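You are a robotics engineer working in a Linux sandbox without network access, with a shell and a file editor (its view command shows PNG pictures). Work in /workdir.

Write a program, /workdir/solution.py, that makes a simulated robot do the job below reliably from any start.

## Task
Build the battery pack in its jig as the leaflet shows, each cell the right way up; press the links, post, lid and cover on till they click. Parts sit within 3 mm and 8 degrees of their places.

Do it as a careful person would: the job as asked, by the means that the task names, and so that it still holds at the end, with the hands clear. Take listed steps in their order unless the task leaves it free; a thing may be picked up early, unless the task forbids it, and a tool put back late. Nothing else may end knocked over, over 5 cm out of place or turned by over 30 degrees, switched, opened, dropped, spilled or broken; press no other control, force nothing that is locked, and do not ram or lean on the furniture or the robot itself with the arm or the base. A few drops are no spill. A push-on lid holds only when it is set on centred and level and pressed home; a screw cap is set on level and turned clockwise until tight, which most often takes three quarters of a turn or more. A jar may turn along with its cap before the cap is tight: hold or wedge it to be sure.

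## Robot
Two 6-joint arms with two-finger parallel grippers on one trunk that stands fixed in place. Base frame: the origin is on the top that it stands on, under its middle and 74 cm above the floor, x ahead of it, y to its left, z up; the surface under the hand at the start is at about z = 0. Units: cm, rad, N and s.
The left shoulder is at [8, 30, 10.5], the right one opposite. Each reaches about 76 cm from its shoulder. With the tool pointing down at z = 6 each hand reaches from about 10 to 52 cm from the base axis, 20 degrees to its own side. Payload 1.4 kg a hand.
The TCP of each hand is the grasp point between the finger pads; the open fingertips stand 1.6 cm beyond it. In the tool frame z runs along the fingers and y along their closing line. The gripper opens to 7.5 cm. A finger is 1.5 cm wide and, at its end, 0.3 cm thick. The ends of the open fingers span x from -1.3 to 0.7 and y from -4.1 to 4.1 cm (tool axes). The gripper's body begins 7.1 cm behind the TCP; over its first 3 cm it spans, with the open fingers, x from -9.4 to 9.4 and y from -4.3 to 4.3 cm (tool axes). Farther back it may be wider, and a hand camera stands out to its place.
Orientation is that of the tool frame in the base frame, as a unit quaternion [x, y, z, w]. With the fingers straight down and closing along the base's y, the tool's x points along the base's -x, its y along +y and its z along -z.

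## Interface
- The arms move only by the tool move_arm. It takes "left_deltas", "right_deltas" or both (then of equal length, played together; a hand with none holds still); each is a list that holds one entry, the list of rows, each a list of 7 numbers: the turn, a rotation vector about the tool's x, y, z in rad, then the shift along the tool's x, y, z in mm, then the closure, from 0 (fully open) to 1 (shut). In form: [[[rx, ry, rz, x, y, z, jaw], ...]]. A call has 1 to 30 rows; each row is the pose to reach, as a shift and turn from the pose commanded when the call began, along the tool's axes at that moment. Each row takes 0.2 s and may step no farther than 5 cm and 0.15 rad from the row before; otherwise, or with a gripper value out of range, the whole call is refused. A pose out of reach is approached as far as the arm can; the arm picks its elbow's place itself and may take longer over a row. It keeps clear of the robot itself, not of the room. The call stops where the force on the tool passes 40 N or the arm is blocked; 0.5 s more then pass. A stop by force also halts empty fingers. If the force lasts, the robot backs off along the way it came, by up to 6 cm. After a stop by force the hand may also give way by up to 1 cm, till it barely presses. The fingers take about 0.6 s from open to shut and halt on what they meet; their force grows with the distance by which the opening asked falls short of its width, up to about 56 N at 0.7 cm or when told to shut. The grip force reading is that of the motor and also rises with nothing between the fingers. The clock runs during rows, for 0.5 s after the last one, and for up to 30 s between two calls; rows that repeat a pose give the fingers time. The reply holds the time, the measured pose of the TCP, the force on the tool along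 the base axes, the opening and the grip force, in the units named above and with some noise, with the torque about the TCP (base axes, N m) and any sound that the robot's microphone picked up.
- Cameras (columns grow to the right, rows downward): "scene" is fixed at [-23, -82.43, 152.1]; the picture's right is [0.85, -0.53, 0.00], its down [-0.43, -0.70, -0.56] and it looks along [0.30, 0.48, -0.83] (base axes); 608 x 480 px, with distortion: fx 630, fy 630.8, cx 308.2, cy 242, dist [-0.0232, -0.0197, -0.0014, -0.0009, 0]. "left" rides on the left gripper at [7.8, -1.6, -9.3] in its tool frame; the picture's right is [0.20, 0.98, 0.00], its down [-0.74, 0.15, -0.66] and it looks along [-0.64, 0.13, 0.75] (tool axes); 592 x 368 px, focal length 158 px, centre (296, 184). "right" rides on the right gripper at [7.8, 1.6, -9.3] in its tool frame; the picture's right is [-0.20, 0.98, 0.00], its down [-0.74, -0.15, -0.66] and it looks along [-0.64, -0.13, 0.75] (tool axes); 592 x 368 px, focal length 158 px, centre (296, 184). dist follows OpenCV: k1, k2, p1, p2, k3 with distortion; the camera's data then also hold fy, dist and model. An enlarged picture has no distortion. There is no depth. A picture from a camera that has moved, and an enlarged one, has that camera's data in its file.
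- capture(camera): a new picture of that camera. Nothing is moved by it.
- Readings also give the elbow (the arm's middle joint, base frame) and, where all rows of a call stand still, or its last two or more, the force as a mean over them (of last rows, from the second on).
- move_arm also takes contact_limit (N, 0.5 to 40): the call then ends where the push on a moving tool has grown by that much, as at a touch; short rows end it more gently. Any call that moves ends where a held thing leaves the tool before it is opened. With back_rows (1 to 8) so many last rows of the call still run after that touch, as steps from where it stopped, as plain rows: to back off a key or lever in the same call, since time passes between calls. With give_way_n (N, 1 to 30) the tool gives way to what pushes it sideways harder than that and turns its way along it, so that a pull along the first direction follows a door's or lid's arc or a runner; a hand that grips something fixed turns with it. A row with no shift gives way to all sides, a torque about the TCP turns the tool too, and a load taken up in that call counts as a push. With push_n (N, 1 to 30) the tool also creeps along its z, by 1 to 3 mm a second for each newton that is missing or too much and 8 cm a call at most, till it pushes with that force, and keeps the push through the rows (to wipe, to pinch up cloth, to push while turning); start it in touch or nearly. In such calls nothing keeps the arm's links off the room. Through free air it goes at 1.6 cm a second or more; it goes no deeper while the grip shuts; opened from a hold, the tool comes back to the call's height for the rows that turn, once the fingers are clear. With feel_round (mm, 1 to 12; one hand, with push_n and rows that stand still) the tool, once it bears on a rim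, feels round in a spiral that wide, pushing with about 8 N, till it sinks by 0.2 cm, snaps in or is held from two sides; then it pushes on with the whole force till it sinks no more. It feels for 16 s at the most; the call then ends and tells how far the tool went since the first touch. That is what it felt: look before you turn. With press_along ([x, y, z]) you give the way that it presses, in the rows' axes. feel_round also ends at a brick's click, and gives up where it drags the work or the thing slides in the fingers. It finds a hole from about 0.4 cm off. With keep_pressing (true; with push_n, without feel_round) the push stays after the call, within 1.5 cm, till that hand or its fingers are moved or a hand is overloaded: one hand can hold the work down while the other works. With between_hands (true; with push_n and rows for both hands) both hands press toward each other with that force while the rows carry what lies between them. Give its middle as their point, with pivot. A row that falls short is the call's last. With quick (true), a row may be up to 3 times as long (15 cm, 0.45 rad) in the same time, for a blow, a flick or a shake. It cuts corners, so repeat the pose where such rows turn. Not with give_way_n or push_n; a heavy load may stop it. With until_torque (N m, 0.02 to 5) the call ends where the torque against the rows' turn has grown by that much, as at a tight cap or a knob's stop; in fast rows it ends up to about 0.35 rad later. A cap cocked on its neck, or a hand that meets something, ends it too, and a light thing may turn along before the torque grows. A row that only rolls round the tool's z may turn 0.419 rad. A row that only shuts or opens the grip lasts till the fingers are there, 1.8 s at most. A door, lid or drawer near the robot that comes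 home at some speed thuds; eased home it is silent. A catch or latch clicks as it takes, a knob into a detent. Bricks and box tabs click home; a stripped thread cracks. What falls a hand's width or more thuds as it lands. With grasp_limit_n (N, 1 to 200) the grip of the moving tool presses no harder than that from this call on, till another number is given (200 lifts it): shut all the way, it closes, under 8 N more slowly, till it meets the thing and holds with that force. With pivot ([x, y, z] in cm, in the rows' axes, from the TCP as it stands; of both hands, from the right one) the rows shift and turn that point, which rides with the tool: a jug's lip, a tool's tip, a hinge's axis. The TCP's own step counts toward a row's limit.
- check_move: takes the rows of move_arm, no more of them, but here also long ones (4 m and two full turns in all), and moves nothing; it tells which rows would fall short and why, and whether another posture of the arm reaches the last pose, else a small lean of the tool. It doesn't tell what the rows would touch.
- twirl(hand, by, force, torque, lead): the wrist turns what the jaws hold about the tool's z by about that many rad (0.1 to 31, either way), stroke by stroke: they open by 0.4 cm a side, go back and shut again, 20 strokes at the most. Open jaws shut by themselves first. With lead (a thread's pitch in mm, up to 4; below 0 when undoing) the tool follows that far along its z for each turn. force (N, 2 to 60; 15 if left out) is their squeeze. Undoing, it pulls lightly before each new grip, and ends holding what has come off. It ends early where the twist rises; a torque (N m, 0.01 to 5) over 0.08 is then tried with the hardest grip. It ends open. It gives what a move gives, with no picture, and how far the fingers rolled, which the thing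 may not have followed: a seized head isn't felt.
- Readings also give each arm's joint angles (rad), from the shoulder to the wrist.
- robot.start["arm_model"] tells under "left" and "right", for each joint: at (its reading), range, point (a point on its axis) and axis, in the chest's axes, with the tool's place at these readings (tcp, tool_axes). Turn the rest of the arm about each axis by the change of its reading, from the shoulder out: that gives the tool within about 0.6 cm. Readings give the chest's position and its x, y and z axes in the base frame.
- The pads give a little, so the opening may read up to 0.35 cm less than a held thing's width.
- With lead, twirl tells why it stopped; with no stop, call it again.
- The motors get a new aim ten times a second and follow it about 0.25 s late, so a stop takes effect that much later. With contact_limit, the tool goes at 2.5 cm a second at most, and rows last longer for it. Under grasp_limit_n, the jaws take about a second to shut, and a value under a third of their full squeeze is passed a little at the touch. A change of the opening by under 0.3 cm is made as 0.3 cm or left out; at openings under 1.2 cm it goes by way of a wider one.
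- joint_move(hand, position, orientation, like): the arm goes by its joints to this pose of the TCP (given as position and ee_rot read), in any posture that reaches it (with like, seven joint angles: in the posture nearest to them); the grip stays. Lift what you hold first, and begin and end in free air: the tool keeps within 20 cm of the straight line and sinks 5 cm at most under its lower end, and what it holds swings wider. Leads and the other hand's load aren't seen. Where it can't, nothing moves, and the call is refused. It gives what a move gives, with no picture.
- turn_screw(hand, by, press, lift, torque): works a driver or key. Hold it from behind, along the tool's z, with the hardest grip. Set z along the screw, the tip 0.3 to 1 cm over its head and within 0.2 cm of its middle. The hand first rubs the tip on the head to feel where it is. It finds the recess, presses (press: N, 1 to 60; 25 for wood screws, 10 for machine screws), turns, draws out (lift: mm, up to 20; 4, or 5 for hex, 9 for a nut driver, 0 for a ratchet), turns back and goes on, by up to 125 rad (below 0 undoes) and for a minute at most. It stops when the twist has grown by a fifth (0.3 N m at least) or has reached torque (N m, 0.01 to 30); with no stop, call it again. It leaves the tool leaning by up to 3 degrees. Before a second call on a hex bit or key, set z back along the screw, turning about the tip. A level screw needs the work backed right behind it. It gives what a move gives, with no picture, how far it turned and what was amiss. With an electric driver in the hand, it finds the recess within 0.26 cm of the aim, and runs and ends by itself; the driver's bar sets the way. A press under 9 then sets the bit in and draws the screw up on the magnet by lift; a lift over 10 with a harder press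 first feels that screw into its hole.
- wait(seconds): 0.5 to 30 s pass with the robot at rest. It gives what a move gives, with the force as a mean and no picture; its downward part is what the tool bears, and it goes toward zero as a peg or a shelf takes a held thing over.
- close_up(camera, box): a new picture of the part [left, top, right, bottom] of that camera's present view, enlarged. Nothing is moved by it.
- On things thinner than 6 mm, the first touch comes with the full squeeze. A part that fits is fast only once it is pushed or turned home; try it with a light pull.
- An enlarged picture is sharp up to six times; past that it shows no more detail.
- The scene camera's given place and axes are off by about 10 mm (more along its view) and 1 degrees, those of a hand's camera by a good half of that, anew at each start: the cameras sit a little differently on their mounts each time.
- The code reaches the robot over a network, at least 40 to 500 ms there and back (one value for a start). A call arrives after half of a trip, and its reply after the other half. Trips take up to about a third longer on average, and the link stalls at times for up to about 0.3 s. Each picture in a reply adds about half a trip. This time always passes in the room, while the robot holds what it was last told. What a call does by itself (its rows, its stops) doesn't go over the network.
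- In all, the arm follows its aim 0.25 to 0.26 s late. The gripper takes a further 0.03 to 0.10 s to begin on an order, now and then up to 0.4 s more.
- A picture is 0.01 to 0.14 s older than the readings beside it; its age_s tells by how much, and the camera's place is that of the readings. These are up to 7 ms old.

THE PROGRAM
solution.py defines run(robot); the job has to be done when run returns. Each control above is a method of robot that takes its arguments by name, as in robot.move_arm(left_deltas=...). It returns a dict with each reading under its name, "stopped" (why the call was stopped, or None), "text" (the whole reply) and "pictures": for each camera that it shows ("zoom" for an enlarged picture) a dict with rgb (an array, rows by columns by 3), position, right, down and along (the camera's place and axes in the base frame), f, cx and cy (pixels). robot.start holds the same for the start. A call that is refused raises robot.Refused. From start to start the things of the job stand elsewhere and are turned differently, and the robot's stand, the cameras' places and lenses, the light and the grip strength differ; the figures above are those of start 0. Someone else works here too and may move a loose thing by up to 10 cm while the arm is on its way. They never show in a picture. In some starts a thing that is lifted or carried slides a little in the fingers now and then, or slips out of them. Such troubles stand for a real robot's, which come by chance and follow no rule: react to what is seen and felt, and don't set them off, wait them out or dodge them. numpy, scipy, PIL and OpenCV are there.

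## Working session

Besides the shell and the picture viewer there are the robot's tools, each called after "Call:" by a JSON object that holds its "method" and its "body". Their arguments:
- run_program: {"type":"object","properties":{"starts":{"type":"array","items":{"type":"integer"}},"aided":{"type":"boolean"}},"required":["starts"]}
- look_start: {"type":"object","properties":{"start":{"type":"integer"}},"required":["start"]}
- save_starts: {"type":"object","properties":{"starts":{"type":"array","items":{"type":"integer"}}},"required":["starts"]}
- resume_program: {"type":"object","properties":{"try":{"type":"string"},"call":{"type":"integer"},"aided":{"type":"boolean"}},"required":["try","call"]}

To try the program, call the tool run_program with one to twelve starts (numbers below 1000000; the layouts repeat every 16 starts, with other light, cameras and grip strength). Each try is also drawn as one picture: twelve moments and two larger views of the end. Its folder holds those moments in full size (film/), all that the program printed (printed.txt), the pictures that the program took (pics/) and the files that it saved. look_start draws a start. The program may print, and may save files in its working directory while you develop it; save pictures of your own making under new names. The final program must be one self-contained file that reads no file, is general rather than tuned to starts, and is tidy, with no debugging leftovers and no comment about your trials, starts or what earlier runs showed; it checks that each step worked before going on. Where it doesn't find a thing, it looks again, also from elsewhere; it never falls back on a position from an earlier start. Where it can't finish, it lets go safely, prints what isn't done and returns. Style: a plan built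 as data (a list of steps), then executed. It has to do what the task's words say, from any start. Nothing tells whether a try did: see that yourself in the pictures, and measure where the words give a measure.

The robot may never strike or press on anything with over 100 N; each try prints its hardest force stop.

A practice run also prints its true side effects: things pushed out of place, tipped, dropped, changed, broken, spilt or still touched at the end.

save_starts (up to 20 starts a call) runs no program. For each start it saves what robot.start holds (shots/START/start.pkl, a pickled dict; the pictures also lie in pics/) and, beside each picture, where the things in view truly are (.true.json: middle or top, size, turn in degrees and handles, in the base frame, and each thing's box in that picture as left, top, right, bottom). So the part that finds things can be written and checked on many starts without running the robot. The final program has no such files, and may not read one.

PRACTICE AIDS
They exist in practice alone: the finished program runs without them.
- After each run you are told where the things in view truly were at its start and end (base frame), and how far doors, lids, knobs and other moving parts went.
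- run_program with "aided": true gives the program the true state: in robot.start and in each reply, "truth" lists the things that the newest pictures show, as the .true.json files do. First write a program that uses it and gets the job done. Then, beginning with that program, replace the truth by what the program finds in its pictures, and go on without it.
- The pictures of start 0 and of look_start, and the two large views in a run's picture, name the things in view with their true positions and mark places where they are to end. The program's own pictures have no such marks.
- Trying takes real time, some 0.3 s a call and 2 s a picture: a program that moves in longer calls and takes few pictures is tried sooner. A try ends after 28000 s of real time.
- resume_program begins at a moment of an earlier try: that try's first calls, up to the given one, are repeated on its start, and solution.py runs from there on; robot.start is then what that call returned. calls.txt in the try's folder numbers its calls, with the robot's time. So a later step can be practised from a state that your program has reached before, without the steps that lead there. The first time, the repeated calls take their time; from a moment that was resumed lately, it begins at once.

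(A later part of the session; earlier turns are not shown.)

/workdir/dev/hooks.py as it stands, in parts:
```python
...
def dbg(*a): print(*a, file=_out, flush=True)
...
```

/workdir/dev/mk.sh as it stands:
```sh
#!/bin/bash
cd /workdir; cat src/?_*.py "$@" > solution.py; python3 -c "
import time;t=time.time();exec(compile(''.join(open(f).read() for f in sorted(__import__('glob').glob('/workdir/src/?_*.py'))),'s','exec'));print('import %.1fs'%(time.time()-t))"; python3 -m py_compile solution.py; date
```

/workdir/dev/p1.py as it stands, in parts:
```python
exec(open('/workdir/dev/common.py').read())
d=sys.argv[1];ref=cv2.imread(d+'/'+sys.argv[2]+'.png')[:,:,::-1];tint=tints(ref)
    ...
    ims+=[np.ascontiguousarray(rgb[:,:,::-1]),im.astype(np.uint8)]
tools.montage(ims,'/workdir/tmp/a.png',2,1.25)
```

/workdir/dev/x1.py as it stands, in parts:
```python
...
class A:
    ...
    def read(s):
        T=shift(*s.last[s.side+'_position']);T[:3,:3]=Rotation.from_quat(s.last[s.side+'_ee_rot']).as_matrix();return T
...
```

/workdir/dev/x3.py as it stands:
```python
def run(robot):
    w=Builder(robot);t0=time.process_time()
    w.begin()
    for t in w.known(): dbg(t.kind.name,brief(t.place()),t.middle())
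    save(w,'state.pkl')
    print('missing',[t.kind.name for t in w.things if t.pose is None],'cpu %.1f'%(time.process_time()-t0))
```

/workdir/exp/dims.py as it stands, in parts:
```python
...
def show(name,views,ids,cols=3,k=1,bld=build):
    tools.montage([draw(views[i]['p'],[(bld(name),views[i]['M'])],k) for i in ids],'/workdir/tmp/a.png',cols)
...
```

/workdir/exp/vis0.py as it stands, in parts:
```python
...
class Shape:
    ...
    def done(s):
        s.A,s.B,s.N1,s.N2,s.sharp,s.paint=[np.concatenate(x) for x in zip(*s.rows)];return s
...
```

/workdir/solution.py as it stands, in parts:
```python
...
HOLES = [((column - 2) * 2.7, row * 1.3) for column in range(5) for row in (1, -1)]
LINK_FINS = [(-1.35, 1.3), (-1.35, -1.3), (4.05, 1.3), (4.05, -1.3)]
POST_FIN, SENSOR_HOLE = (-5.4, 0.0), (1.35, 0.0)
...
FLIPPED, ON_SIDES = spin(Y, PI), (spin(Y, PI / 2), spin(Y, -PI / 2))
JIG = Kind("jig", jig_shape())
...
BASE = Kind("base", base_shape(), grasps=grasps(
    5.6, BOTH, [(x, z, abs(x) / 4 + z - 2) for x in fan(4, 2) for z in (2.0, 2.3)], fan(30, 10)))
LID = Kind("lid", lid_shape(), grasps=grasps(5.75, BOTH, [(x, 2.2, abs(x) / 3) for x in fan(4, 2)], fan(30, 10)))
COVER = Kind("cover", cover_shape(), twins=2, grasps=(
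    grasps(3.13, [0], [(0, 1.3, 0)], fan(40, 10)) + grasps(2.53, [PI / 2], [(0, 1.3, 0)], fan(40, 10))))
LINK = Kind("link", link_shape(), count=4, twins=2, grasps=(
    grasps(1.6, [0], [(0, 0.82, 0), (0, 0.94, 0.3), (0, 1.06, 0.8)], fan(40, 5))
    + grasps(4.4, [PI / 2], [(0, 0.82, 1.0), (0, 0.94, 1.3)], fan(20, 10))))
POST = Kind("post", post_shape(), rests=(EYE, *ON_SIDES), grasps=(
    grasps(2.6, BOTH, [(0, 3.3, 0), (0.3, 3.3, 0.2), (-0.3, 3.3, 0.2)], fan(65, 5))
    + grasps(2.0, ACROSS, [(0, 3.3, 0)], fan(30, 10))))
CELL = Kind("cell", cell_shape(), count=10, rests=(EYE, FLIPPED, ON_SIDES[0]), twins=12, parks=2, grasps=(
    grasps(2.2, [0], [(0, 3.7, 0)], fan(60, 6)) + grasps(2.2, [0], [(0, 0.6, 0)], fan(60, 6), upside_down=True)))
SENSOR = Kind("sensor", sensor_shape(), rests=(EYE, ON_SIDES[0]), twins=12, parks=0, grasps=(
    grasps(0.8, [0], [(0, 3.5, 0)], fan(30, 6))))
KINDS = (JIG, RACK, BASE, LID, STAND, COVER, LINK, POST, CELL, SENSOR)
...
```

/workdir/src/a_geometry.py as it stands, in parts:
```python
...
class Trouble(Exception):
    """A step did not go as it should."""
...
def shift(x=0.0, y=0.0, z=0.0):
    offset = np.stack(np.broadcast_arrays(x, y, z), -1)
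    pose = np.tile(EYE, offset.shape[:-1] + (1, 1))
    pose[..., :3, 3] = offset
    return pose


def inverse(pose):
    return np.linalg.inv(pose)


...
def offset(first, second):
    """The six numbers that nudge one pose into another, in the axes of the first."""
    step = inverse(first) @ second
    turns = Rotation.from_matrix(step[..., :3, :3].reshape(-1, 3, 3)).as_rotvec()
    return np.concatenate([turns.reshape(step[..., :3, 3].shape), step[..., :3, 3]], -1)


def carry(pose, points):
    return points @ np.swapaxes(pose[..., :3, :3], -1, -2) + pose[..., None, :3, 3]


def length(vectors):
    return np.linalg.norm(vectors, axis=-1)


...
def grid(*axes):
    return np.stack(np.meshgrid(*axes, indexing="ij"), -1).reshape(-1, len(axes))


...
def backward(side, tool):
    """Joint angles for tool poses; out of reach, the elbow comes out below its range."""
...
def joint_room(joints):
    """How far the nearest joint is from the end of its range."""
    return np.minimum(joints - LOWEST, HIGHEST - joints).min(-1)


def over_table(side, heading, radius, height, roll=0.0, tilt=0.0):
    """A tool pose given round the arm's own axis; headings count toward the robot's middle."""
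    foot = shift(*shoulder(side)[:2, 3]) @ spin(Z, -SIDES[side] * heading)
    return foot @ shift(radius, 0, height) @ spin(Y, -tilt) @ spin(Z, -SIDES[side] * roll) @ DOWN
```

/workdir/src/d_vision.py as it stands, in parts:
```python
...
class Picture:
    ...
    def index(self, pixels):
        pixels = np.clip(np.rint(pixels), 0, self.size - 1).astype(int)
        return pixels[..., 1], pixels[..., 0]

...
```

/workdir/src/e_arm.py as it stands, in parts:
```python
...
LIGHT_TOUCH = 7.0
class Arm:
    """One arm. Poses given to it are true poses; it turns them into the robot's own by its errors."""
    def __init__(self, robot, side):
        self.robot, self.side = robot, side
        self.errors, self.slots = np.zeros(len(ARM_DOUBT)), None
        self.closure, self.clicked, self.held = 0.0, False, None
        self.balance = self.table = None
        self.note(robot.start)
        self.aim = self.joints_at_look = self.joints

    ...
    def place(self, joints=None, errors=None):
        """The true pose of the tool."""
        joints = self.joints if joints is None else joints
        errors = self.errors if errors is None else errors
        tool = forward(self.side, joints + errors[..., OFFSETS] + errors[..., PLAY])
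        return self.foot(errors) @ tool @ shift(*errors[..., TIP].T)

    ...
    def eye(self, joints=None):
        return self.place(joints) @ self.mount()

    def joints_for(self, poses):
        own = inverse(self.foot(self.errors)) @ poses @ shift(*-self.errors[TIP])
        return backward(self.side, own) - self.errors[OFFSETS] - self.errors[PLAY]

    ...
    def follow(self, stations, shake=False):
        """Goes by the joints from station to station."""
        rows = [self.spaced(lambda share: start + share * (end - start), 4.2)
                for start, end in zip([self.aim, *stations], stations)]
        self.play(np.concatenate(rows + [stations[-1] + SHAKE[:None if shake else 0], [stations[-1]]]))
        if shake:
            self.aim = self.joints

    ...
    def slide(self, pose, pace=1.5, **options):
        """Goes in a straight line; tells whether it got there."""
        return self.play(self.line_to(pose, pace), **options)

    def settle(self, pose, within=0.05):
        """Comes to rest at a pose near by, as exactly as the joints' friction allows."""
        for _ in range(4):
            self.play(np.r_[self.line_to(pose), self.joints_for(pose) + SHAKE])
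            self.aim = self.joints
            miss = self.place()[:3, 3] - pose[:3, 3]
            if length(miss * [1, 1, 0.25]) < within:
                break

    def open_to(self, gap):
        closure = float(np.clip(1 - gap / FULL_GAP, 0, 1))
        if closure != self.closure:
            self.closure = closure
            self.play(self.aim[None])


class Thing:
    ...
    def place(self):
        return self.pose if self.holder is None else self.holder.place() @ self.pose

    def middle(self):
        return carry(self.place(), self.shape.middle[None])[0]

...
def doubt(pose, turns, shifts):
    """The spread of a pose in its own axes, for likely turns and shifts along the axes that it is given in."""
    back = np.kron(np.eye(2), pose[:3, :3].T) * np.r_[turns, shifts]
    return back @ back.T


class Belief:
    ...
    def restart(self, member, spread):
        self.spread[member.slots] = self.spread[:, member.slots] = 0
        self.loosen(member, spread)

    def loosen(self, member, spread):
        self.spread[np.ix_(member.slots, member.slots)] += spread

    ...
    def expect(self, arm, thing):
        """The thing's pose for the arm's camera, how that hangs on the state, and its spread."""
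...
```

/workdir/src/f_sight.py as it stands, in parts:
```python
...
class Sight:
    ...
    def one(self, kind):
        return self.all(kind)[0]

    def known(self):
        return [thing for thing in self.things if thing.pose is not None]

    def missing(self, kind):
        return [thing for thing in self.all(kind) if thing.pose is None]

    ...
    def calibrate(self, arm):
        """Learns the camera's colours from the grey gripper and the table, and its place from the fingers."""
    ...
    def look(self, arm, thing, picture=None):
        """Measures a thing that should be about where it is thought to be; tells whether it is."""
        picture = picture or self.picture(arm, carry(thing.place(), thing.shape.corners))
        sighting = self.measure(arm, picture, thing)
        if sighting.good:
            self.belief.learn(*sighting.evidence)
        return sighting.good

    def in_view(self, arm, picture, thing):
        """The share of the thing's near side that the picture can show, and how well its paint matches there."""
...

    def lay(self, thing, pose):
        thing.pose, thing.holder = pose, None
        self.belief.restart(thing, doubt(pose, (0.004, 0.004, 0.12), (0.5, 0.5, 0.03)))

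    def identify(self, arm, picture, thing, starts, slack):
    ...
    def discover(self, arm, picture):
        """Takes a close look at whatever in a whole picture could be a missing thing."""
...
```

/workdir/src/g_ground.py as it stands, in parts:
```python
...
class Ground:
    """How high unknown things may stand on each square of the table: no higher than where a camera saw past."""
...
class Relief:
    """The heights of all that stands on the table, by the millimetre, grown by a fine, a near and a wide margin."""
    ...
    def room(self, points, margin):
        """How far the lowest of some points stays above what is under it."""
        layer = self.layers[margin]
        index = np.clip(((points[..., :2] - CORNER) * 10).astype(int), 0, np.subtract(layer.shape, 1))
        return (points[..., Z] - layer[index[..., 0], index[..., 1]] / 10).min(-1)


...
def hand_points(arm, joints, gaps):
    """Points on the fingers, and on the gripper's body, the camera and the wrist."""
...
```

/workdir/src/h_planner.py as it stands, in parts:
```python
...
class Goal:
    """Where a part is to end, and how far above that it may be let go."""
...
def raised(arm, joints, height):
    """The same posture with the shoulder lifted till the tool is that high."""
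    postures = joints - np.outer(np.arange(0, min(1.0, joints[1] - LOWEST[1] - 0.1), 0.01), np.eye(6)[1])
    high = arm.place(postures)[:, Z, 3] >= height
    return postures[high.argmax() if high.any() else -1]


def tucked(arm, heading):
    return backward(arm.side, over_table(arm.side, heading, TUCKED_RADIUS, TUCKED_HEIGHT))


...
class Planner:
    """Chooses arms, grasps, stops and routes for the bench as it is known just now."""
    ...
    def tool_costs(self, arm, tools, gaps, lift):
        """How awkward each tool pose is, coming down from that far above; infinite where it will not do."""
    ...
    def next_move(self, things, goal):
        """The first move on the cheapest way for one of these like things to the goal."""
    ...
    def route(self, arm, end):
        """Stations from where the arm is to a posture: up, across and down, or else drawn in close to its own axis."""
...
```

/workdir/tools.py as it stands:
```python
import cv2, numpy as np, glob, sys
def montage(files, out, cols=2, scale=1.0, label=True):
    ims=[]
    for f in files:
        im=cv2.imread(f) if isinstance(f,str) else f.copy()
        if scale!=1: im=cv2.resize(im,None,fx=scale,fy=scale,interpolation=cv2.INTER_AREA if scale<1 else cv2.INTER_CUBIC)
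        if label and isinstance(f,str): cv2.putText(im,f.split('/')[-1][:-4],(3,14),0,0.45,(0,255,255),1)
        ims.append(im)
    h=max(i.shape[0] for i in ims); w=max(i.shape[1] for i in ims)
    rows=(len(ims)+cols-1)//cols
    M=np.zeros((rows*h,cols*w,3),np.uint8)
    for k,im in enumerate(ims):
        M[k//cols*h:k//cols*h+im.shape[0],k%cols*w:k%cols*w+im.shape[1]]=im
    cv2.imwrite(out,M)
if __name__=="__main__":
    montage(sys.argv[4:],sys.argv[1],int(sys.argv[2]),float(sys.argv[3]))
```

```bash
cd /workdir; cat > src/i_skills.py <<'E'


# ---------------------------------------------------------------- doing the work

# Looks over the bench, as (heading, radius, height, roll): the ring is always taken, the rest while things are missing.
RING = [(heading, TUCKED_RADIUS, TUCKED_HEIGHT, 0) for heading in (1.25, 0.65, 0.05, -0.55)]
FARTHER = [(0.95, 32, 15, 0), (0.35, 32, 15, 0), (-0.25, 32, 15, 0), (-0.85, 28, 15, 0),
           (0.1, 38, 14, 1.5), (0.7, 38, 14, -1.5), (0.9, 22, 17, 1.7), (-0.2, 22, 17, -1.7)]
PARKED = -0.55
ATTEMPTS = 12


@dataclass
class Step:
    """Sets a part on its seat, a pose in the axes of the thing that takes it. The part is guided from
    the entry height down, and may be let go at one of the drops above its seat."""
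    name: str
    kind: Kind
    onto: Kind
    seat: np.ndarray
    entry: float
    clicks: bool = False
    drops: tuple = (0.0,)


def nearest_twin(kind, pose, grip, tool):
    """Of the tool poses that hold a part at this pose, the one most like a given one."""
    options = pose @ kind.twins @ grip
    return options[length(offset(tool, options)[:, :3]).argmin()]


class Builder(Sight):
    """Carries out steps."""

    def __init__(self, robot):
        super().__init__(robot)
        self.ground = Ground()

    def planner(self):
        standing = [thing for thing in self.known() if not isinstance(thing.holder, Arm)]
        return Planner(self.arms, Relief(self.ground, standing))

    def park(self, arm):
        if np.abs(arm.aim - tucked(arm, PARKED)).max() > 0.1:
            arm.follow(self.planner().route(arm, tucked(arm, PARKED)))

    def travel(self, arm, joints):
        for other in self.arms:
            if other is not arm:
                self.park(other)
        arm.follow(self.planner().route(arm, joints), shake=True)

    def view(self, arm):
        """Takes in all that the camera shows: landmarks, things that have gone, things that were missing."""
        picture = self.picture(arm)
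        self.ground.pictures.append((arm, arm.joints, picture))
        for thing in self.known():
            distance = length(thing.middle() - arm.eye()[:3, 3])
            if not thing.kind.grasps and distance < 50 and self.in_view(arm, picture, thing)[0] > 0.6:
                self.look(arm, thing, picture)
            elif thing.loose and distance < 30:
                share, paint = self.in_view(arm, picture, thing)
                if share > 0.7 and paint < 0.1 and not self.find_again(arm, thing):
                    thing.pose = None
        self.discover(arm, picture)

    def find_again(self, arm, thing):
        self.lay(thing, thing.pose)
        return self.look(arm, thing)

    def begin(self):
        for arm in self.arms:
            arm.follow([tucked(arm, PARKED / 2)])
        for arm in self.arms[::-1]:
            self.calibrate(arm)
            arm.open_to(0)
            for heading, *_ in RING:
                arm.follow([tucked(arm, heading)])
                self.view(arm)
        self.search(KINDS, FARTHER)

    def search(self, kinds, looks):
        for arm in self.arms[::-1]:
            for look in looks:
                if not any(self.missing(kind) for kind in kinds):
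                    return
                try:
                    arm.open_to(0)
                    self.travel(arm, backward(arm.side, over_table(arm.side, *look)))
                    self.view(arm)
                except Trouble:
                    continue

    def take(self, move):
        """Picks a thing up, unless a look from above shows that the plan no longer fits."""
        arm, thing, grasp = move.arm, move.thing, move.grasp
        self.travel(arm, raised(arm, arm.joints_for(move.tool), move.tool[Z, 3] + 7))
        arm.open_to(grasp.width + OPEN_TO_TAKE)
        self.view(arm)
        if thing.pose is None or length(thing.middle() - move.tool[:3, 3]) > thing.shape.radius + 3:
            return
        if not self.find_again(arm, thing):
            thing.pose = None
            return self.view(arm)
        tool = nearest_twin(thing.kind, thing.place(), grasp.pose, move.tool)
        step = offset(move.tool, tool)
        cost = self.planner().tool_costs(arm, tool[None], grasp.width + OPEN_TO_TAKE, RETREAT)[0]
        if length(step[:3]) > 0.4 or length(step[3:]) > 3 or not np.isfinite(cost):
            return
        arm.follow([arm.joints_for(shift(z=RETREAT) @ tool)], shake=True)
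        arm.slide(tool, contact_limit=LIGHT_TOUCH)
        if arm.place()[Z, 3] - tool[Z, 3] > 0.4:
            raise Trouble(f"the fingers met something on their way to the {thing.kind.name}")
        arm.open_to(0)
        if abs(arm.gap - grasp.width) > 0.5:
            arm.open_to(grasp.width + OPEN_TO_TAKE)
            raise Trouble(f"the fingers missed the {thing.kind.name}")
        arm.held, arm.width, thing.holder, thing.pose = thing, grasp.width, arm, inverse(grasp.pose)
        arm.rise(RETREAT)
        self.look_in_hand(arm)

    def look_in_hand(self, arm, picture=None):
        thing, pose = arm.held, arm.held.pose
        for slack in (1, 4):
            self.unsure(thing, pose, (0.02, 0.05 * slack, 0.02), (0.2 * slack, 0.05, 0.2 * slack))
            if self.look(arm, thing, picture):
                return
        raise Trouble(f"the {thing.kind.name} does not show in the fingers")

    def let_go(self, arm):
        thing, pose = arm.held, arm.held.place()
        arm.held = None
        self.lay(thing, pose)
        arm.open_to(arm.width + OPEN_TO_LEAVE)
        arm.rise(RETREAT)
        return thing

    def set_down(self, move):
        """Leaves the held thing on the table."""
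        arm, thing = move.arm, move.thing
        self.travel(arm, arm.joints_for(shift(z=RETREAT) @ move.tool))
        self.look_in_hand(arm)
        tool = nearest_twin(thing.kind, move.target, inverse(thing.pose), move.tool)
        arm.slide(shift(z=1.5) @ tool)
        arm.slide(shift(z=-0.2) @ tool, pace=0.5, contact_limit=4)
        self.let_go(arm)
        self.lay(thing, move.target)

    def look_at_pack(self, arm, holder):
        """Measures the thing that takes a part, and gives the picture."""
        base = self.one(BASE) if holder.kind is not JIG else holder
        picture = self.picture(arm, np.concatenate([carry(one.place(), one.shape.corners) for one in (base, holder)]))
        self.belief.loosen(holder, np.diag([0.001] * 3 + [0.02] * 3) ** 2 * bool(holder.holder))
        if not self.look(arm, holder, picture) and not self.look(arm, holder):
            raise Trouble(f"the {holder.kind.name} does not show clearly")
        return picture

    def insert(self, move, step):
        """Lines the held part up over its seat, guides it in and presses it home."""
        arm, thing, holder = move.arm, move.thing, self.one(step.onto)
        hover = self.planner().hover(thing.kind, move.target)
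        self.travel(arm, arm.joints_for(shift(z=hover - move.drop) @ move.tool))
        for attempt in range(4):
            self.look_at_pack(arm, holder)
            self.look_in_hand(arm)
            seat = nearest_twin(thing.kind, holder.place() @ step.seat, inverse(thing.pose), move.tool)
            arm.settle(shift(z=hover) @ seat)
            arm.clicked = False
            arm.slide(shift(z=move.drop or -0.3) @ seat, pace=0.6, contact_limit=4)
            if arm.place()[Z, 3] - seat[Z, 3] < step.entry - 0.25:
                break
            arm.slide(shift(z=hover) @ seat)
        else:
            raise Trouble(f"the {thing.kind.name} does not go in")
        if step.clicks:
            self.press(arm)
        self.let_go(arm)
        thing.holder, thing.pose = holder, step.seat

    @staticmethod
    def press(arm):
        """Pushes down harder and harder till something clicks."""
        depth = 0.0
        while not arm.clicked and depth < 4.5:
            arm.rise(-0.6, pace=0.3)
            depth += 0.6
        if depth:
            arm.rise(depth)

    def inspect(self, arm, thing, step):
        """How far above its seat a part stands."""
        arm.follow([raised(arm, arm.aim, arm.place()[Z, 3] + 3)])
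        self.unsure(thing, step.seat, (0.02, 0.02, 0.02), (0.06, 0.06, 0.4))
        self.look_at_pack(arm, thing.holder)
        if not self.look(arm, thing):
            thing.pose = thing.holder = None
            raise Trouble(f"the {thing.kind.name} is not where it was put")
        return thing.pose[Z, 3] - step.seat[Z, 3]

    def advance(self, step):
        """Makes one move toward a step's end; tells whether the step is done."""
        held = [arm.held for arm in self.arms if arm.held]
        if not held:
            self.search((step.kind, step.onto), RING + FARTHER)
        things = held or [thing for thing in self.known() if thing.kind is step.kind and thing.loose]
        if not things or self.missing(step.onto):
            raise Trouble(f"the {step.kind.name} or its place is not to be found")
        move = self.planner().next_move(things, Goal(self.one(step.onto).place() @ step.seat, step.drops))
        if not held:
            self.take(move)
        elif not move.final:
            self.set_down(move)
        else:
            self.insert(move, step)
            self.inspect(move.arm, move.thing, step)
            return True
        return False

    def accomplish(self, step):
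        for _ in range(ATTEMPTS):
            if self.advance(step):
                return
        raise Trouble("too many tries")
E
cat > src/j_plan.py <<'E'


# ---------------------------------------------------------------- the plan

HOLE_FLOOR, CELL_TOP = 0.3, 4.6
PLUS_UP = [hole for number, hole in enumerate(HOLES) if number % 4 in (1, 2)]
MINUS_UP = [hole for hole in HOLES if hole not in PLUS_UP]
CELL_DROPS = (0.0, 1.45, 1.8)

PLAN = [
    Step("base into the jig", BASE, JIG, shift(z=0.2), entry=1.0),
    Step("heat sensor into its hole", SENSOR, BASE, shift(*SENSOR_HOLE, HOLE_FLOOR), entry=2.7, drops=(0.0, 1.0)),
    *[Step(f"plus-up cell {number}", CELL, BASE, shift(*hole, HOLE_FLOOR), entry=2.7, drops=CELL_DROPS)
      for number, hole in enumerate(PLUS_UP, 1)],
    *[Step(f"minus-up cell {number}", CELL, BASE, shift(*hole, CELL_TOP) @ FLIPPED, entry=2.7, drops=CELL_DROPS)
      for number, hole in enumerate(MINUS_UP, 1)],
    *[Step(f"link {number}", LINK, BASE, shift(*fin, CELL_TOP), entry=0.8, clicks=True)
      for number, fin in enumerate(LINK_FINS, 1)],
    Step("terminal post", POST, BASE, shift(*POST_FIN, CELL_TOP), entry=0.8, clicks=True),
    Step("lid", LID, BASE, shift(z=2.47), entry=3.0, clicks=True),
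    Step("contact cover", COVER, POST, shift(z=2.6), entry=2.0, clicks=True),
]


def run(robot):
    builder, to_do = Builder(robot), list(PLAN)
    try:
        builder.begin()
        while to_do:
            builder.accomplish(to_do[0])
            to_do.pop(0)
    except (Trouble, robot.Refused) as trouble:
        print(f"Stopped: {trouble}. Not done: {', '.join(step.name for step in to_do)}.")
E
python3 - <<'E'
s=open('/workdir/src/e_arm.py').read()
s=s.replace('''        self.closure, self.clicked, self.held = 0.0, False, None
''','''        self.closure, self.clicked, self.held, self.width = 0.0, False, None, 0.0
''')
s=s.replace('''    def settle(self, pose''','''    def rise(self, height, pace=1.5, **options):
        return self.slide(shift(z=height) @ self.place(self.aim), pace, **options)

    def settle(self, pose''')
open('/workdir/src/e_arm.py','w').write(s)
s=open('/workdir/src/f_sight.py').read()
s=s.replace('''    def lay(self, thing, pose):
        thing.pose, thing.holder = pose, None
        self.belief.restart(thing, doubt(pose, (0.004, 0.004, 0.12), (0.5, 0.5, 0.03)))
''','''    def unsure(self, thing, pose, turns, shifts):
        """Gives a thing a pose, with likely errors along its holder's axes."""
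        spread = doubt(pose, turns, shifts)
        if len(thing.kind.twins) > 2:
            spread[Z] = spread[:, Z] = 0
        thing.pose = pose
        self.belief.restart(thing, spread)

    def lay(self, thing, pose):
        thing.holder = None
        self.unsure(thing, pose, (0.004, 0.004, 0.12), (0.5, 0.5, 0.03))
''')
s=s.replace('''        picture = picture or self.picture(arm, carry(thing.place(), thing.shape.corners))
        sighting''','''        if picture is None:
            margin = grid([-1, 1], [-1, 1], [0]) * np.sqrt(np.trace(self.belief.expect(arm, thing)[2][3:, 3:]))
            picture = self.picture(arm, (carry(thing.place(), thing.shape.corners)[:, None] + margin).reshape(-1, 3))
        sighting''')
open('/workdir/src/f_sight.py','w').write(s)
E
cat >> dev/hooks.py <<'E'
def save(w, name):
    r = w.robot; w.robot = None
    for a in w.arms: a.robot = None
    w.planner()
    st = dict(arms=[{k: v for k, v in a.__dict__.items() if k not in ('held',)} for a in w.arms], spread=w.belief.spread, heights=w.ground.heights,
              things=[(t.pose, None if t.holder is None else ('arm', w.arms.index(t.holder)) if t.holder in w.arms else ('thing', w.things.index(t.holder))) for t in w.things])
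    pickle.dump(st, open(name, 'wb')); w.robot = r
    for a in w.arms: a.robot = r
_note = Arm.note
def note(self, reply):
    _note(self, reply); DEV['reply'] = reply
    if reply.get('truth'): DEV['truth'] = reply['truth']
Arm.note = note
_play = Arm.play
def play(self, rows, **o):
    try: return _play(self, rows, **o)
    finally:
        r = DEV['reply']; P = self.place(); snd = [l for l in r['text'].split('\n') if any(k in l for k in ('sound', 'click', 'thud', 'heard'))]
        dbg('  P %s t%.0f n%d' % (self.side[0], r['t'], len(rows)), P[:3, 3], 'off', (P[:3, 3] - self.place(rows[-1])[:3, 3]) * 10, 'F', self.force.round(0), 'g%.2f' % self.gap, (r['stopped'] or '')[:150].replace('the force on the tool changed by as much as was asked; the commanded pose now lies on the row', 'TOUCH')[:110], *snd)
Arm.play = play
def traced(cls, name, show):
    f = getattr(cls, name)
    def g(self, *a, **k):
        t = time.process_time()
        try: r = f(self, *a, **k)
        except Trouble as e: dbg('TROUBLE in', name, e); raise
        s = show(self, a, r)
        if s is not None: dbg(name.upper(), s, 'cpu %.1f/%.0f' % (time.process_time() - t, time.process_time()))
        return r
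    setattr(cls, name, g)
traced(Planner, 'next_move', lambda s, a, m: '%s %s %s w%.1f tool %s tilt %.0f %s drop %.2f final %s' % (m.arm.side, m.thing.kind.name, brief(m.thing.place()), m.grasp.width, m.tool[:3, 3], math.degrees(math.acos(min(1, -m.tool[2, 2]))), '' if m.target is None else brief(m.target), m.drop, m.final))
traced(Builder, 'view', lambda s, a, r: 'missing ' + ' '.join(t.kind.name for t in s.things if t.pose is None))
traced(Builder, 'inspect', lambda s, a, r: '%s %s' % (a[2].name, offset(a[2].seat, a[1].pose) * [57.3, 57.3, 57.3, 10, 10, 10]))
traced(Builder, 'accomplish', lambda s, a, r: save(s, 'state_%02d.pkl' % [x.name for x in PLAN].index(a[0].name)) or a[0].name + ' ' + '=' * 30)
traced(Builder, 'begin', lambda s, a, r: save(s, 'state.pkl') or '')
E
cat >> dev/common.py <<'E'
def load(name):
    st=pickle.load(open(name,'rb'))
    class R: start=pickle.load(open('/workdir/shots/0/start.pkl','rb'))
    w=Builder(R)
    for a,d in zip(w.arms,st['arms']): a.__dict__.update(d)
    w.belief.spread=st['spread'];w.ground.heights=st['heights']
    for t,(p,h) in zip(w.things,st['things']):
        t.pose=p;t.holder=None if h is None else (w.arms if h[0]=='arm' else w.things)[h[1]]
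        if h and h[0]=='arm': t.holder.held=t
    return w
def brief(T): return '(%.2f %.2f %.2f y%.1f t%.1f)' % (*T[:3, 3], math.degrees(math.atan2(T[1, 0], T[0, 0]) if abs(T[2, 2]) > .5 else math.atan2(T[1, 2], T[0, 2])), math.degrees(math.acos(np.clip(T[2, 2], -1, 1))))
E
python3 -c "
exec(open('dev/common.py').read());print(PLUS_UP,MINUS_UP,FINGER_POINTS.shape,BODY_POINTS.shape,[len(k.lies) for k in KINDS])"; dev/mk.sh dev/hooks.py dev/x3.py
```

```text
[(-5.4, -1.3), (-2.7, 1.3), (0.0, -1.3), (2.7, 1.3), (5.4, -1.3)] [(-5.4, 1.3), (-2.7, -1.3), (0.0, 1.3), (2.7, -1.3), (5.4, 1.3)] (160, 3) (80, 3) [12, 6, 12, 12, 6, 6, 6, 36, 14, 13]
import 0.7s
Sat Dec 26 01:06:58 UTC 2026
```

Call:
{"method": "run_program", "body": {"starts": [32,34,40], "aided": true}}

```text
start 32: the program ran to its end; ended at 54 s after 51 calls; force stops 0; side effects: none; picture: runs/014_start32/film.png
truly, at the start (base frame, cm): pack base middle [14.8, 12.1, 2.7], turned 91.0 degrees; green cell middle [14.8, 28.5, 2.2], turned -84.0 degrees; green cell middle [26.4, 26.6, 2.5], turned -81.0 degrees; green cell middle [19.0, 31.4, 2.2], turned 161.0 degrees; green cell middle [27.1, 22.4, 2.5], turned -81.0 degrees; green cell middle [38.9, 6.1, 2.2], turned 60.0 degrees; green cell middle [30.5, 35.7, 2.5], turned -81.0 degrees; green cell middle [31.8, 27.4, 2.5], turned -81.0 degrees; green cell middle [31.1, 31.6, 2.5], turned -81.0 degrees; green cell middle [32.4, 23.3, 2.5], turned -81.0 degrees; green cell middle [33.1, 19.1, 2.5], turned -81.0 degrees; heat sensor middle [45.2, -10.9, 2.4], turned -81.0 degrees; cell link middle [24.5, -25.7, 0.5], turned 130.0 degrees; cell link middle [13.3, -9.1, 0.5], turned -148.0 degrees; cell link middle [15.1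, -1.8, 0.5], turned 29.0 degrees; cell link middle [47.0, -29.9, 0.5], turned -103.0 degrees
truly, at the end (base frame, cm): pack base middle [14.8, 12.1, 2.7], turned 91.0 degrees; green cell middle [14.8, 28.5, 2.2], turned -84.0 degrees; green cell middle [26.4, 26.6, 2.5], turned -81.0 degrees; green cell middle [19.0, 31.4, 2.2], turned 161.0 degrees; green cell middle [27.1, 22.4, 2.5], turned -81.0 degrees; green cell middle [38.9, 6.1, 2.2], turned 60.0 degrees; green cell middle [30.5, 35.7, 2.5], turned -81.0 degrees; green cell middle [31.8, 27.4, 2.5], turned -81.0 degrees; green cell middle [31.1, 31.6, 2.5], turned -81.0 degrees; green cell middle [32.4, 23.3, 2.5], turned -81.0 degrees; green cell middle [33.1, 19.1, 2.5], turned -81.0 degrees; cell link middle [24.5, -25.7, 0.5], turned 130.0 degrees; cell link middle [47.0, -29.9, 0.5], turned -103.0 degrees; pack lid middle [35.4, -29.5, 1.8], turned 99.0 degrees; contact cover middle [42.8, -23.1, 1.1], turned 119.0 degrees; hammer case middle [21.0, 52.6, 4.1], turned -81.0 degrees
missing [] cpu 24.2

start 34: the program ran to its end; ended at 70 s after 59 calls; force stops 0; side effects: none; picture: runs/014_start34/film.png
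truly, at the start (base frame, cm): pack base middle [40.1, -3.2, 2.7], turned -109.0 degrees; green cell middle [16.1, 23.6, 2.2], turned -152.0 degrees; green cell middle [26.4, 16.6, 2.5], turned -81.0 degrees; green cell middle [25.8, 20.7, 2.5], turned -81.0 degrees; green cell middle [27.1, 12.4, 2.5], turned -81.0 degrees; green cell middle [27.7, 8.3, 2.5], turned -81.0 degrees; green cell middle [30.5, 25.7, 2.5], turned -81.0 degrees; green cell middle [40.2, 21.9, 2.2], turned -95.0 degrees; green cell middle [31.1, 21.6, 2.5], turned -81.0 degrees; green cell middle [37.9, 16.3, 2.2], turned 62.0 degrees; green cell middle [33.1, 9.1, 2.5], turned -81.0 degrees; heat sensor middle [45.2, -20.9, 2.4], turned -81.0 degrees; cell link middle [39.5, -29.9, 0.5], turned -97.0 degrees; cell link middle [47.7, -40.1, 0.5], turned 142.0 degrees; cell link middle [14.3, -34.9, 0.5], turned -54.0 degrees; cell link middle [29.1, -33.0, 0.5], turned 7.0 degrees
truly, at the end (base frame, cm): pack base middle [40.1, -3.2, 2.7], turned -109.0 degrees; green cell middle [16.1, 23.6, 2.2], turned -152.0 degrees; green cell middle [26.4, 16.6, 2.5], turned -81.0 degrees; green cell middle [25.8, 20.7, 2.5], turned -81.0 degrees; green cell middle [27.1, 12.4, 2.5], turned -81.0 degrees; green cell middle [27.7, 8.3, 2.5], turned -81.0 degrees; green cell middle [30.5, 25.7, 2.5], turned -81.0 degrees; green cell middle [40.2, 21.9, 2.2], turned -95.0 degrees; green cell middle [31.1, 21.6, 2.5], turned -81.0 degrees; green cell middle [37.9, 16.3, 2.2], turned 62.0 degrees; green cell middle [33.1, 9.1, 2.5], turned -81.0 degrees; heat sensor middle [45.2, -20.9, 2.4], turned -81.0 degrees; cell link middle [39.5, -29.9, 0.5], turned -97.0 degrees; cell link middle [14.3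, -34.9, 0.5], turned -54.0 degrees; cell link middle [29.1, -33.0, 0.5], turned 7.0 degrees; terminal post middle [21.8, -23.4, 1.0], turned -90.0 degrees
missing [] cpu 27.2

start 40: the program ran to its end; ended at 93 s after 73 calls; force stops 0; side effects: none; picture: runs/014_start40/film.png
truly, at the start (base frame, cm): pack base middle [45.5, -27.3, 2.7], turned -54.0 degrees; green cell middle [17.1, -13.8, 2.2], turned 19.0 degrees; green cell middle [31.4, -8.4, 2.5], turned -81.0 degrees; green cell middle [30.8, -4.3, 2.5], turned -81.0 degrees; green cell middle [32.1, -12.6, 2.5], turned -81.0 degrees; green cell middle [18.3, -19.4, 2.2], turned -125.0 degrees; green cell middle [35.5, 0.7, 2.5], turned -81.0 degrees; green cell middle [36.8, -7.6, 2.5], turned -81.0 degrees; green cell middle [36.1, -3.4, 2.5], turned -81.0 degrees; green cell middle [46.0, -14.8, 2.2], turned 132.0 degrees; green cell middle [38.1, -15.9, 2.5], turned -81.0 degrees; heat sensor middle [50.2, -45.9, 2.4], turned -81.0 degrees; cell link middle [51.4, -41.1, 0.5], turned 148.0 degrees; cell link middle [47.6, -73.1, 0.5], turned -154.0 degrees; cell link middle [43.0, -53.8, 0.5], turned 104.0 degrees; cell link middle [33.1, -49.9, 0.5], turned -103.0 degrees
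truly, at the end (base frame, cm): pack base middle [45.5, -27.3, 2.7], turned -54.0 degrees; green cell middle [17.1, -13.8, 2.2], turned 19.0 degrees; green cell middle [31.4, -8.4, 2.5], turned -81.0 degrees; green cell middle [30.8, -4.3, 2.5], turned -81.0 degrees; green cell middle [32.1, -12.6, 2.5], turned -81.0 degrees; green cell middle [18.3, -19.4, 2.2], turned -125.0 degrees; green cell middle [35.5, 0.7, 2.5], turned -81.0 degrees; green cell middle [36.8, -7.6, 2.5], turned -81.0 degrees; green cell middle [36.1, -3.4, 2.5], turned -81.0 degrees; green cell middle [46.0, -14.8, 2.2], turned 132.0 degrees; green cell middle [38.1, -15.9, 2.5], turned -81.0 degrees; heat sensor middle [50.2, -45.9, 2.4], turned -81.0 degrees; cell link middle [51.4, -41.1, 0.5], turned 148.0 degrees; cell link middle [47.6, -73.1, 0.5], turned -154.0 degrees; cell link middle [43.0, -53.8, 0.5], turned 104.0 degrees; cell link middle [33.1, -49.9, 0.5], turned -103.0 degrees
missing [] cpu 37.4
```

```bash
cd /workdir; cat > dev/plan1.py <<'E'
exec(open('/workdir/dev/common.py').read())
ims=[]
for d in sys.argv[1:]:
    w=load(d+'/state.pkl');pl=w.planner();im=cv2.applyColorMap(np.uint8(np.sqrt(pl.relief.layers[0]/250.)*255),cv2.COLORMAP_TURBO)
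    im[np.kron(pl.relief.bare.reshape(EXTENT),np.ones((10,10)))*(pl.relief.layers[2]==0)>0]=(90,90,90)
    ims.append(cv2.resize(im[::-1,::-1],None,fx=.38,fy=.38,interpolation=cv2.INTER_AREA))
    out=[];t0=time.time()
    for a in w.arms: a.aim=tucked(a,PARKED)
    for st in PLAN:
        txt=st.name.replace(' ','')[:9]+':'
        try:
          for k in range(8):
            held=[a.held for a in w.arms if a.held];things=held or [t for t in w.known() if t.kind is st.kind and t.loose]
            pl=w.planner();m=pl.next_move(things,Goal(w.one(st.onto).place()@st.seat,st.drops));a=m.arm;tilt=math.degrees(math.acos(min(1,-m.tool[2,2])))
            for o in w.arms:
                if o is not a and np.abs(o.aim-tucked(o,PARKED)).max()>.1: pl.route(o,tucked(o,PARKED));o.aim=tucked(o,PARKED)
            if not held:
                n=len(pl.route(a,raised(a,a.joints_for(m.tool),m.tool[2,3]+7)));txt+='%s%.0f'%(a.side[0].upper(),tilt)+'*'*(n>3)
                a.held=m.thing;a.width=a.gap=m.grasp.width;m.thing.holder=a;m.thing.pose=inverse(m.grasp.pose);a.aim=a.joints=a.joints_for(shift(z=3)@m.tool)
            else:
                n=len(pl.route(a,a.joints_for(shift(z=(pl.hover(st.kind,m.target)-m.drop) if m.final else 3)@m.tool)));a.held=None;a.aim=a.joints=a.joints_for(shift(z=6)@m.tool)
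                if m.final: m.thing.holder=w.one(st.onto);m.thing.pose=st.seat;txt+='>%.0f'%tilt+('d%.1f'%m.drop if m.drop else '')+'*'*(n>3);break
                m.thing.holder=None;m.thing.pose=m.target;txt+='>(%.0f,%.0f)%.0f '%(*m.target[:2,3],tilt)
        except Trouble as e:
            txt+=' !!!'+str(e)
            for a in w.arms: a.held=None
            t=things[0];t.holder=w.one(st.onto);t.pose=st.seat
        out.append(txt)
    print(d[-7:],'%.0fs'%(time.time()-t0),' | '.join(o.split(':')[1] if 'cell' in o or '-up' in o or 'link' in o else o for o in out))
tools.montage(ims,'/workdir/tmp/a.png',2)
E
python3 dev/plan1.py runs/014_start3{2,4} runs/014_start40
```

```text
start32 11s baseintot:L0>(42,38)0 L0>0* | heatsenso:R0>0 | L6>6 | L6>6 | L6>6 |  !!!the way is blocked |  !!!the way is blocked | L6>6d1.4 | L6>6d1.4 | L12>12d1.4 | L6>6d1.4 | L18>18d1.4 | L5>5 | R10>10 | R5>5 | R0>0 | terminalp: !!!no arm can bring the post to its place | lid:R20>20 | contactco:R20>20
start34 11s baseintot:R10>10 | heatsenso:R0>0 | R12>12 | L12>12 | L18>18 | L18>18 |  !!!the way is blocked | L12>12d1.4 | L12>12d1.8 | L18>18d1.4 | L18>18d1.8 |  !!!no arm can bring the cell to its place | R5>5 | R5>5 | R5>5 |  !!!the way is blocked | terminalp: !!!no arm can bring the post to its place | lid:R20>20 | contactco:L10>10
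start40 16s baseintot:R20 !!!the way is blocked | heatsenso:R6>6 | R0>0 | R0>0* | R6>6 |  !!!no arm can bring the cell to its place |  !!!no arm can bring the cell to its place | R0>0d1.4 | R0>0d1.4 | R6>6d1.4 | R0>0d1.4 | R6>6d1.4 | R0>0 | R5>5 | R35>35 |  !!!no arm can bring the link to its place | terminalp: !!!no arm can bring the post to its place | lid:R10>10 | contactco:R10>10
```

View /workdir/tmp/a.png

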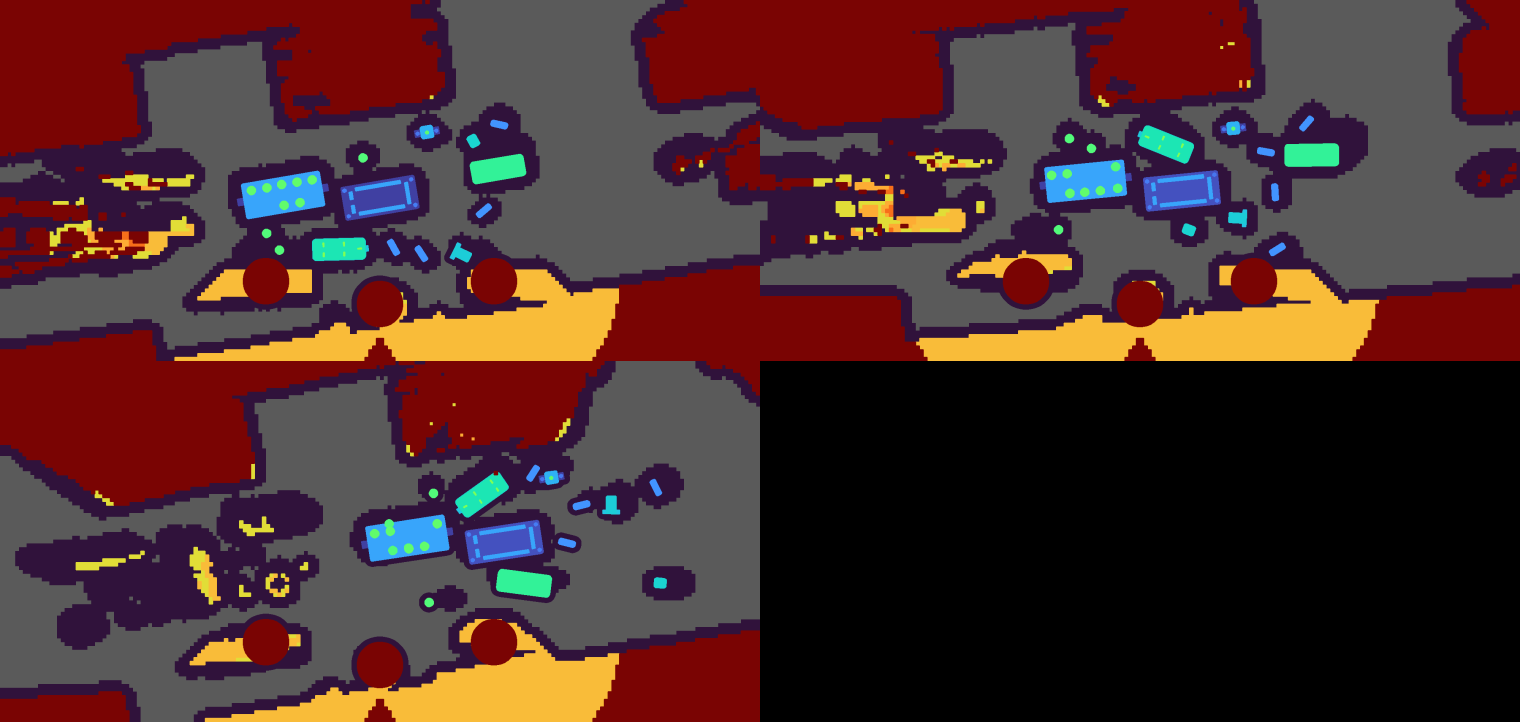

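```bash
cd /workdir; cat > dev/plan2.py <<'E'
exec(open('/workdir/dev/common.py').read())
for d in sys.argv[1:]:
    w=load(d+'/state.pkl');pl=w.planner();t=w.one(POST);print(brief(t.place()),t.place()[:3,:3].round(2).tolist())
    for a in w.arms:
        tools=t.place()@np.array([g.pose for g in POST.grasps]);J=a.joints_for(tools);room=np.minimum(joint_room(J),joint_room(a.joints_for(shift(z=3)@tools)));f,b=hand_points(a,J,np.full(len(J),4.1))
        for i,g in enumerate(POST.grasps):
            lean=math.degrees(math.acos(-g.pose[2,2]))
            if room[i]>-.1 and abs(tools[i,2,1])<.1 and 40<lean and tools[i,2,2]<-.6 and i%3==0: print(a.side,i,'lean %.0f tilt %.0f room %.2f f %.2f b %.2f'%(lean,math.degrees(math.acos(-tools[i,2,2])),room[i],pl.relief.room(f[i],0),pl.relief.room(b[i],1)),J[i],b[i][np.argmin(pl.relief.room(b[i][:,None],1))])
E
python3 dev/plan2.py runs/014_start3{2,4} runs/014_start40; grep -E " cell .*OK" runs/014_start40/out.txt | cut -c1-120
```

```text
(14.14 -19.46 0.98 y-116.0 t90.0) [[-0.0, -0.9, -0.44], [-0.0, 0.44, -0.9], [1.0, -0.0, -0.0]]
right 24 lean 55 tilt 35 room -0.07 f -19.92 b -20.91 [ 0.688 -1.273  2.839  1.016  0.255  0.373] [  3.941 -33.764   4.089]
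right 51 lean 55 tilt 35 room -0.07 f -19.62 b -20.61 [ 0.688 -1.268  2.827  1.023  0.256  0.373] [  3.94  -33.764   4.389]
right 78 lean 55 tilt 35 room -0.08 f -20.22 b -21.21 [ 0.689 -1.279  2.851  1.01   0.255  0.372] [  3.941 -33.764   3.789]
right 81 lean 65 tilt 25 room -0.04 f -22.39 b -21.39 [-0.566 -1.199  2.908  1.494  0.448 -1.431] [  3.07  -30.646   3.613]
right 108 lean 65 tilt 25 room -0.04 f -22.69 b -21.69 [-0.566 -1.201  2.92   1.485  0.448 -1.431] [  3.07  -30.646   3.313]
right 135 lean 65 tilt 25 room -0.05 f -22.09 b -21.09 [-0.566 -1.196  2.896  1.504  0.448 -1.432] [  3.069 -30.646   3.913]
right 138 lean 50 tilt 40 room -0.10 f -23.92 b -24.18 [-1.511 -0.561  2.998  1.343  0.338 -0.394] [  2.946 -30.904   0.819]
(22.55 -27.97 1.01 y87.1 t89.9) [[-0.0, 1.0, 0.05], [-0.0, -0.05, 1.0], [1.0, 0.0, 0.0]]
left 24 lean 55 tilt 35 room 0.50 f 0.15 b 2.95 [-1.248  0.749  1.263  0.524 -0.2   -0.245] [ 26.328 -10.815   4.145]
left 51 lean 55 tilt 35 room 0.50 f 0.45 b 3.25 [-1.248  0.746  1.256  0.534 -0.2   -0.246] [ 26.328 -10.815   4.445]
left 78 lean 55 tilt 35 room 0.50 f -0.15 b 2.65 [-1.248  0.752  1.27   0.514 -0.199 -0.245] [ 26.328 -10.815   3.845]
right 81 lean 65 tilt 25 room 0.30 f 0.22 b 1.46 [ 0.847  0.186  2.23   1.11  -0.314  0.663] [ 18.265 -12.826   3.663]
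right 84 lean 50 tilt 40 room 0.18 f -0.41 b -1.63 [ 0.925  0.423  2.11   1.246 -0.43   0.511] [ 18.281 -12.535   0.57 ]
right 108 lean 65 tilt 25 room 0.31 f -0.08 b 1.16 [ 0.847  0.193  2.236  1.098 -0.314  0.663] [ 18.265 -12.826   3.363]
right 111 lean 50 tilt 40 room 0.19 f -0.71 b -1.93 [ 0.925  0.431  2.113  1.234 -0.43   0.511] [ 18.281 -12.534   0.27 ]
right 135 lean 65 tilt 25 room 0.29 f 0.52 b 1.76 [ 0.847  0.179  2.224  1.123 -0.314  0.663] [ 18.265 -12.826   3.963]
right 138 lean 50 tilt 40 room 0.17 f -0.11 b -1.33 [ 0.925  0.415  2.106  1.257 -0.43   0.511] [ 18.281 -12.535   0.87 ]
(39.81 -60.83 0.99 y-0.5 t90.1) [[0.0, -0.01, 1.0], [0.0, -1.0, -0.01], [1.0, 0.0, -0.0]]
  M 7 r cell e0.79 p0.65 OK (30.71 -11.74 4.60 y179.1 t180.0) step [ 0.01  0.   -0.01  0.15 -0.27 -0.01]
  M 8 r cell e0.92 p0.59 OK (30.05 -7.59 4.60 y-177.6 t180.0) step [ 0.01 -0.    0.   -0.06 -0.37  0.03]
  M 9 r cell e0.92 p0.72 OK (36.68 -15.01 4.60 y169.2 t180.0) step [ 0.01 -0.01  0.    0.45  0.04 -0.04]
  M 11 r cell e0.79 p0.56 OK (34.63 -2.63 4.59 y-171.1 t180.0) step [ 0.01  0.03  0.02  0.05 -0.76  0.08]
  M 12 r cell e0.85 p0.61 OK (33.95 1.51 4.59 y-173.2 t180.0) step [ 0.02  0.03 -0.03  0.59 -0.36  0.09]
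  M 13 r cell e0.89 p0.59 OK (44.60 -13.93 -0.03 y21.9 t0.1) step [ 0.02  0.09  0.05  1.67 -0.26 -0.25]
  M 53 l cell e0.74 p0.85 OK (18.86 -13.64 -0.22 y-0.0 t1.3) step [ 0.22 -1.24 -0.75  1.34 -2.55 -2.24]
  M 54 l cell e0.75 p0.51 OK (31.83 -3.30 0.23 y22.1 t0.3) step [ 0.11 -0.3  -0.    0.16  3.22  2.35]
  M 55 l cell e0.97 p0.89 OK (37.09 -2.29 4.41 y-177.6 t179.8) step [ 0.15 -0.18 -0.02  1.    1.03 -1.09]
  M 58 l cell e0.97 p0.83 OK (32.71 -7.53 4.39 y178.4 t179.9) step [ 0.13 -0.04 -0.08  0.32  1.54 -0.88]
  M 63 r cell e0.75 p0.60 OK (15.79 -13.07 0.15 y1.0 t0.2) step [  0.2   -0.07   0.22 -29.75   4.62   1.56]
  M 64 r cell e0.82 p0.60 OK (29.64 -3.47 0.28 y22.4 t0.2) step [ -0.1   -0.23   0.32 -20.5    9.21   2.72]
  M 68 r cell e0.68 p0.80 OK (45.05 -14.03 0.01 y21.9 t0.1) step [-0.07 -0.11 -0.01  1.13 -0.45  0.07]
  M 69 r cell e0.81 p0.68 OK (29.88 -3.56 0.34 y22.1 t0.1) step [ 0.11 -0.06  0.07 -1.48 -0.63  3.23]
  M 70 r cell e0.92 p0.33 OK (30.63 -7.51 4.31 y178.5 t180.0) step [ 0.01 -0.03 -0.17 21.15  0.6  -0.03]
```

```bash
cd /workdir; ls runs/014_start32/pics | grep -v json | grep -v zoom | tr '\n' ' '; python3 - <<'E'
import cv2,glob,tools
a=cv2.imread('runs/014_start32/pics/000_scene.png');print(a.shape)
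fs=sorted(glob.glob('runs/014_start32/pics/*_right.png'));fl=sorted(glob.glob('runs/014_start32/pics/*_left.png'))
f=sorted(glob.glob('runs/014_start32/film/*'));print(f[-3:])
tools.montage([cv2.resize(a[150:400,150:520],None,fx=2,fy=2,interpolation=cv2.INTER_CUBIC),cv2.resize(cv2.imread(fs[2]),None,fx=1.25,fy=1.25),cv2.resize(cv2.imread(fl[2]),None,fx=1.25,fy=1.25),cv2.imread(f[-1])],'tmp/a.png',2)
E
```

```text
000_left.png 000_right.png 000_scene.png 003_right.png 008_right.png 025_right.png 030_right.png 033_right.png 034_left.png 039_left.png 042_left.png 051_left.png 057_left.png (480, 608, 3)
['runs/014_start32/film/09_49s.png', 'runs/014_start32/film/10_54s.png', 'runs/014_start32/film/11_54s.png']
```

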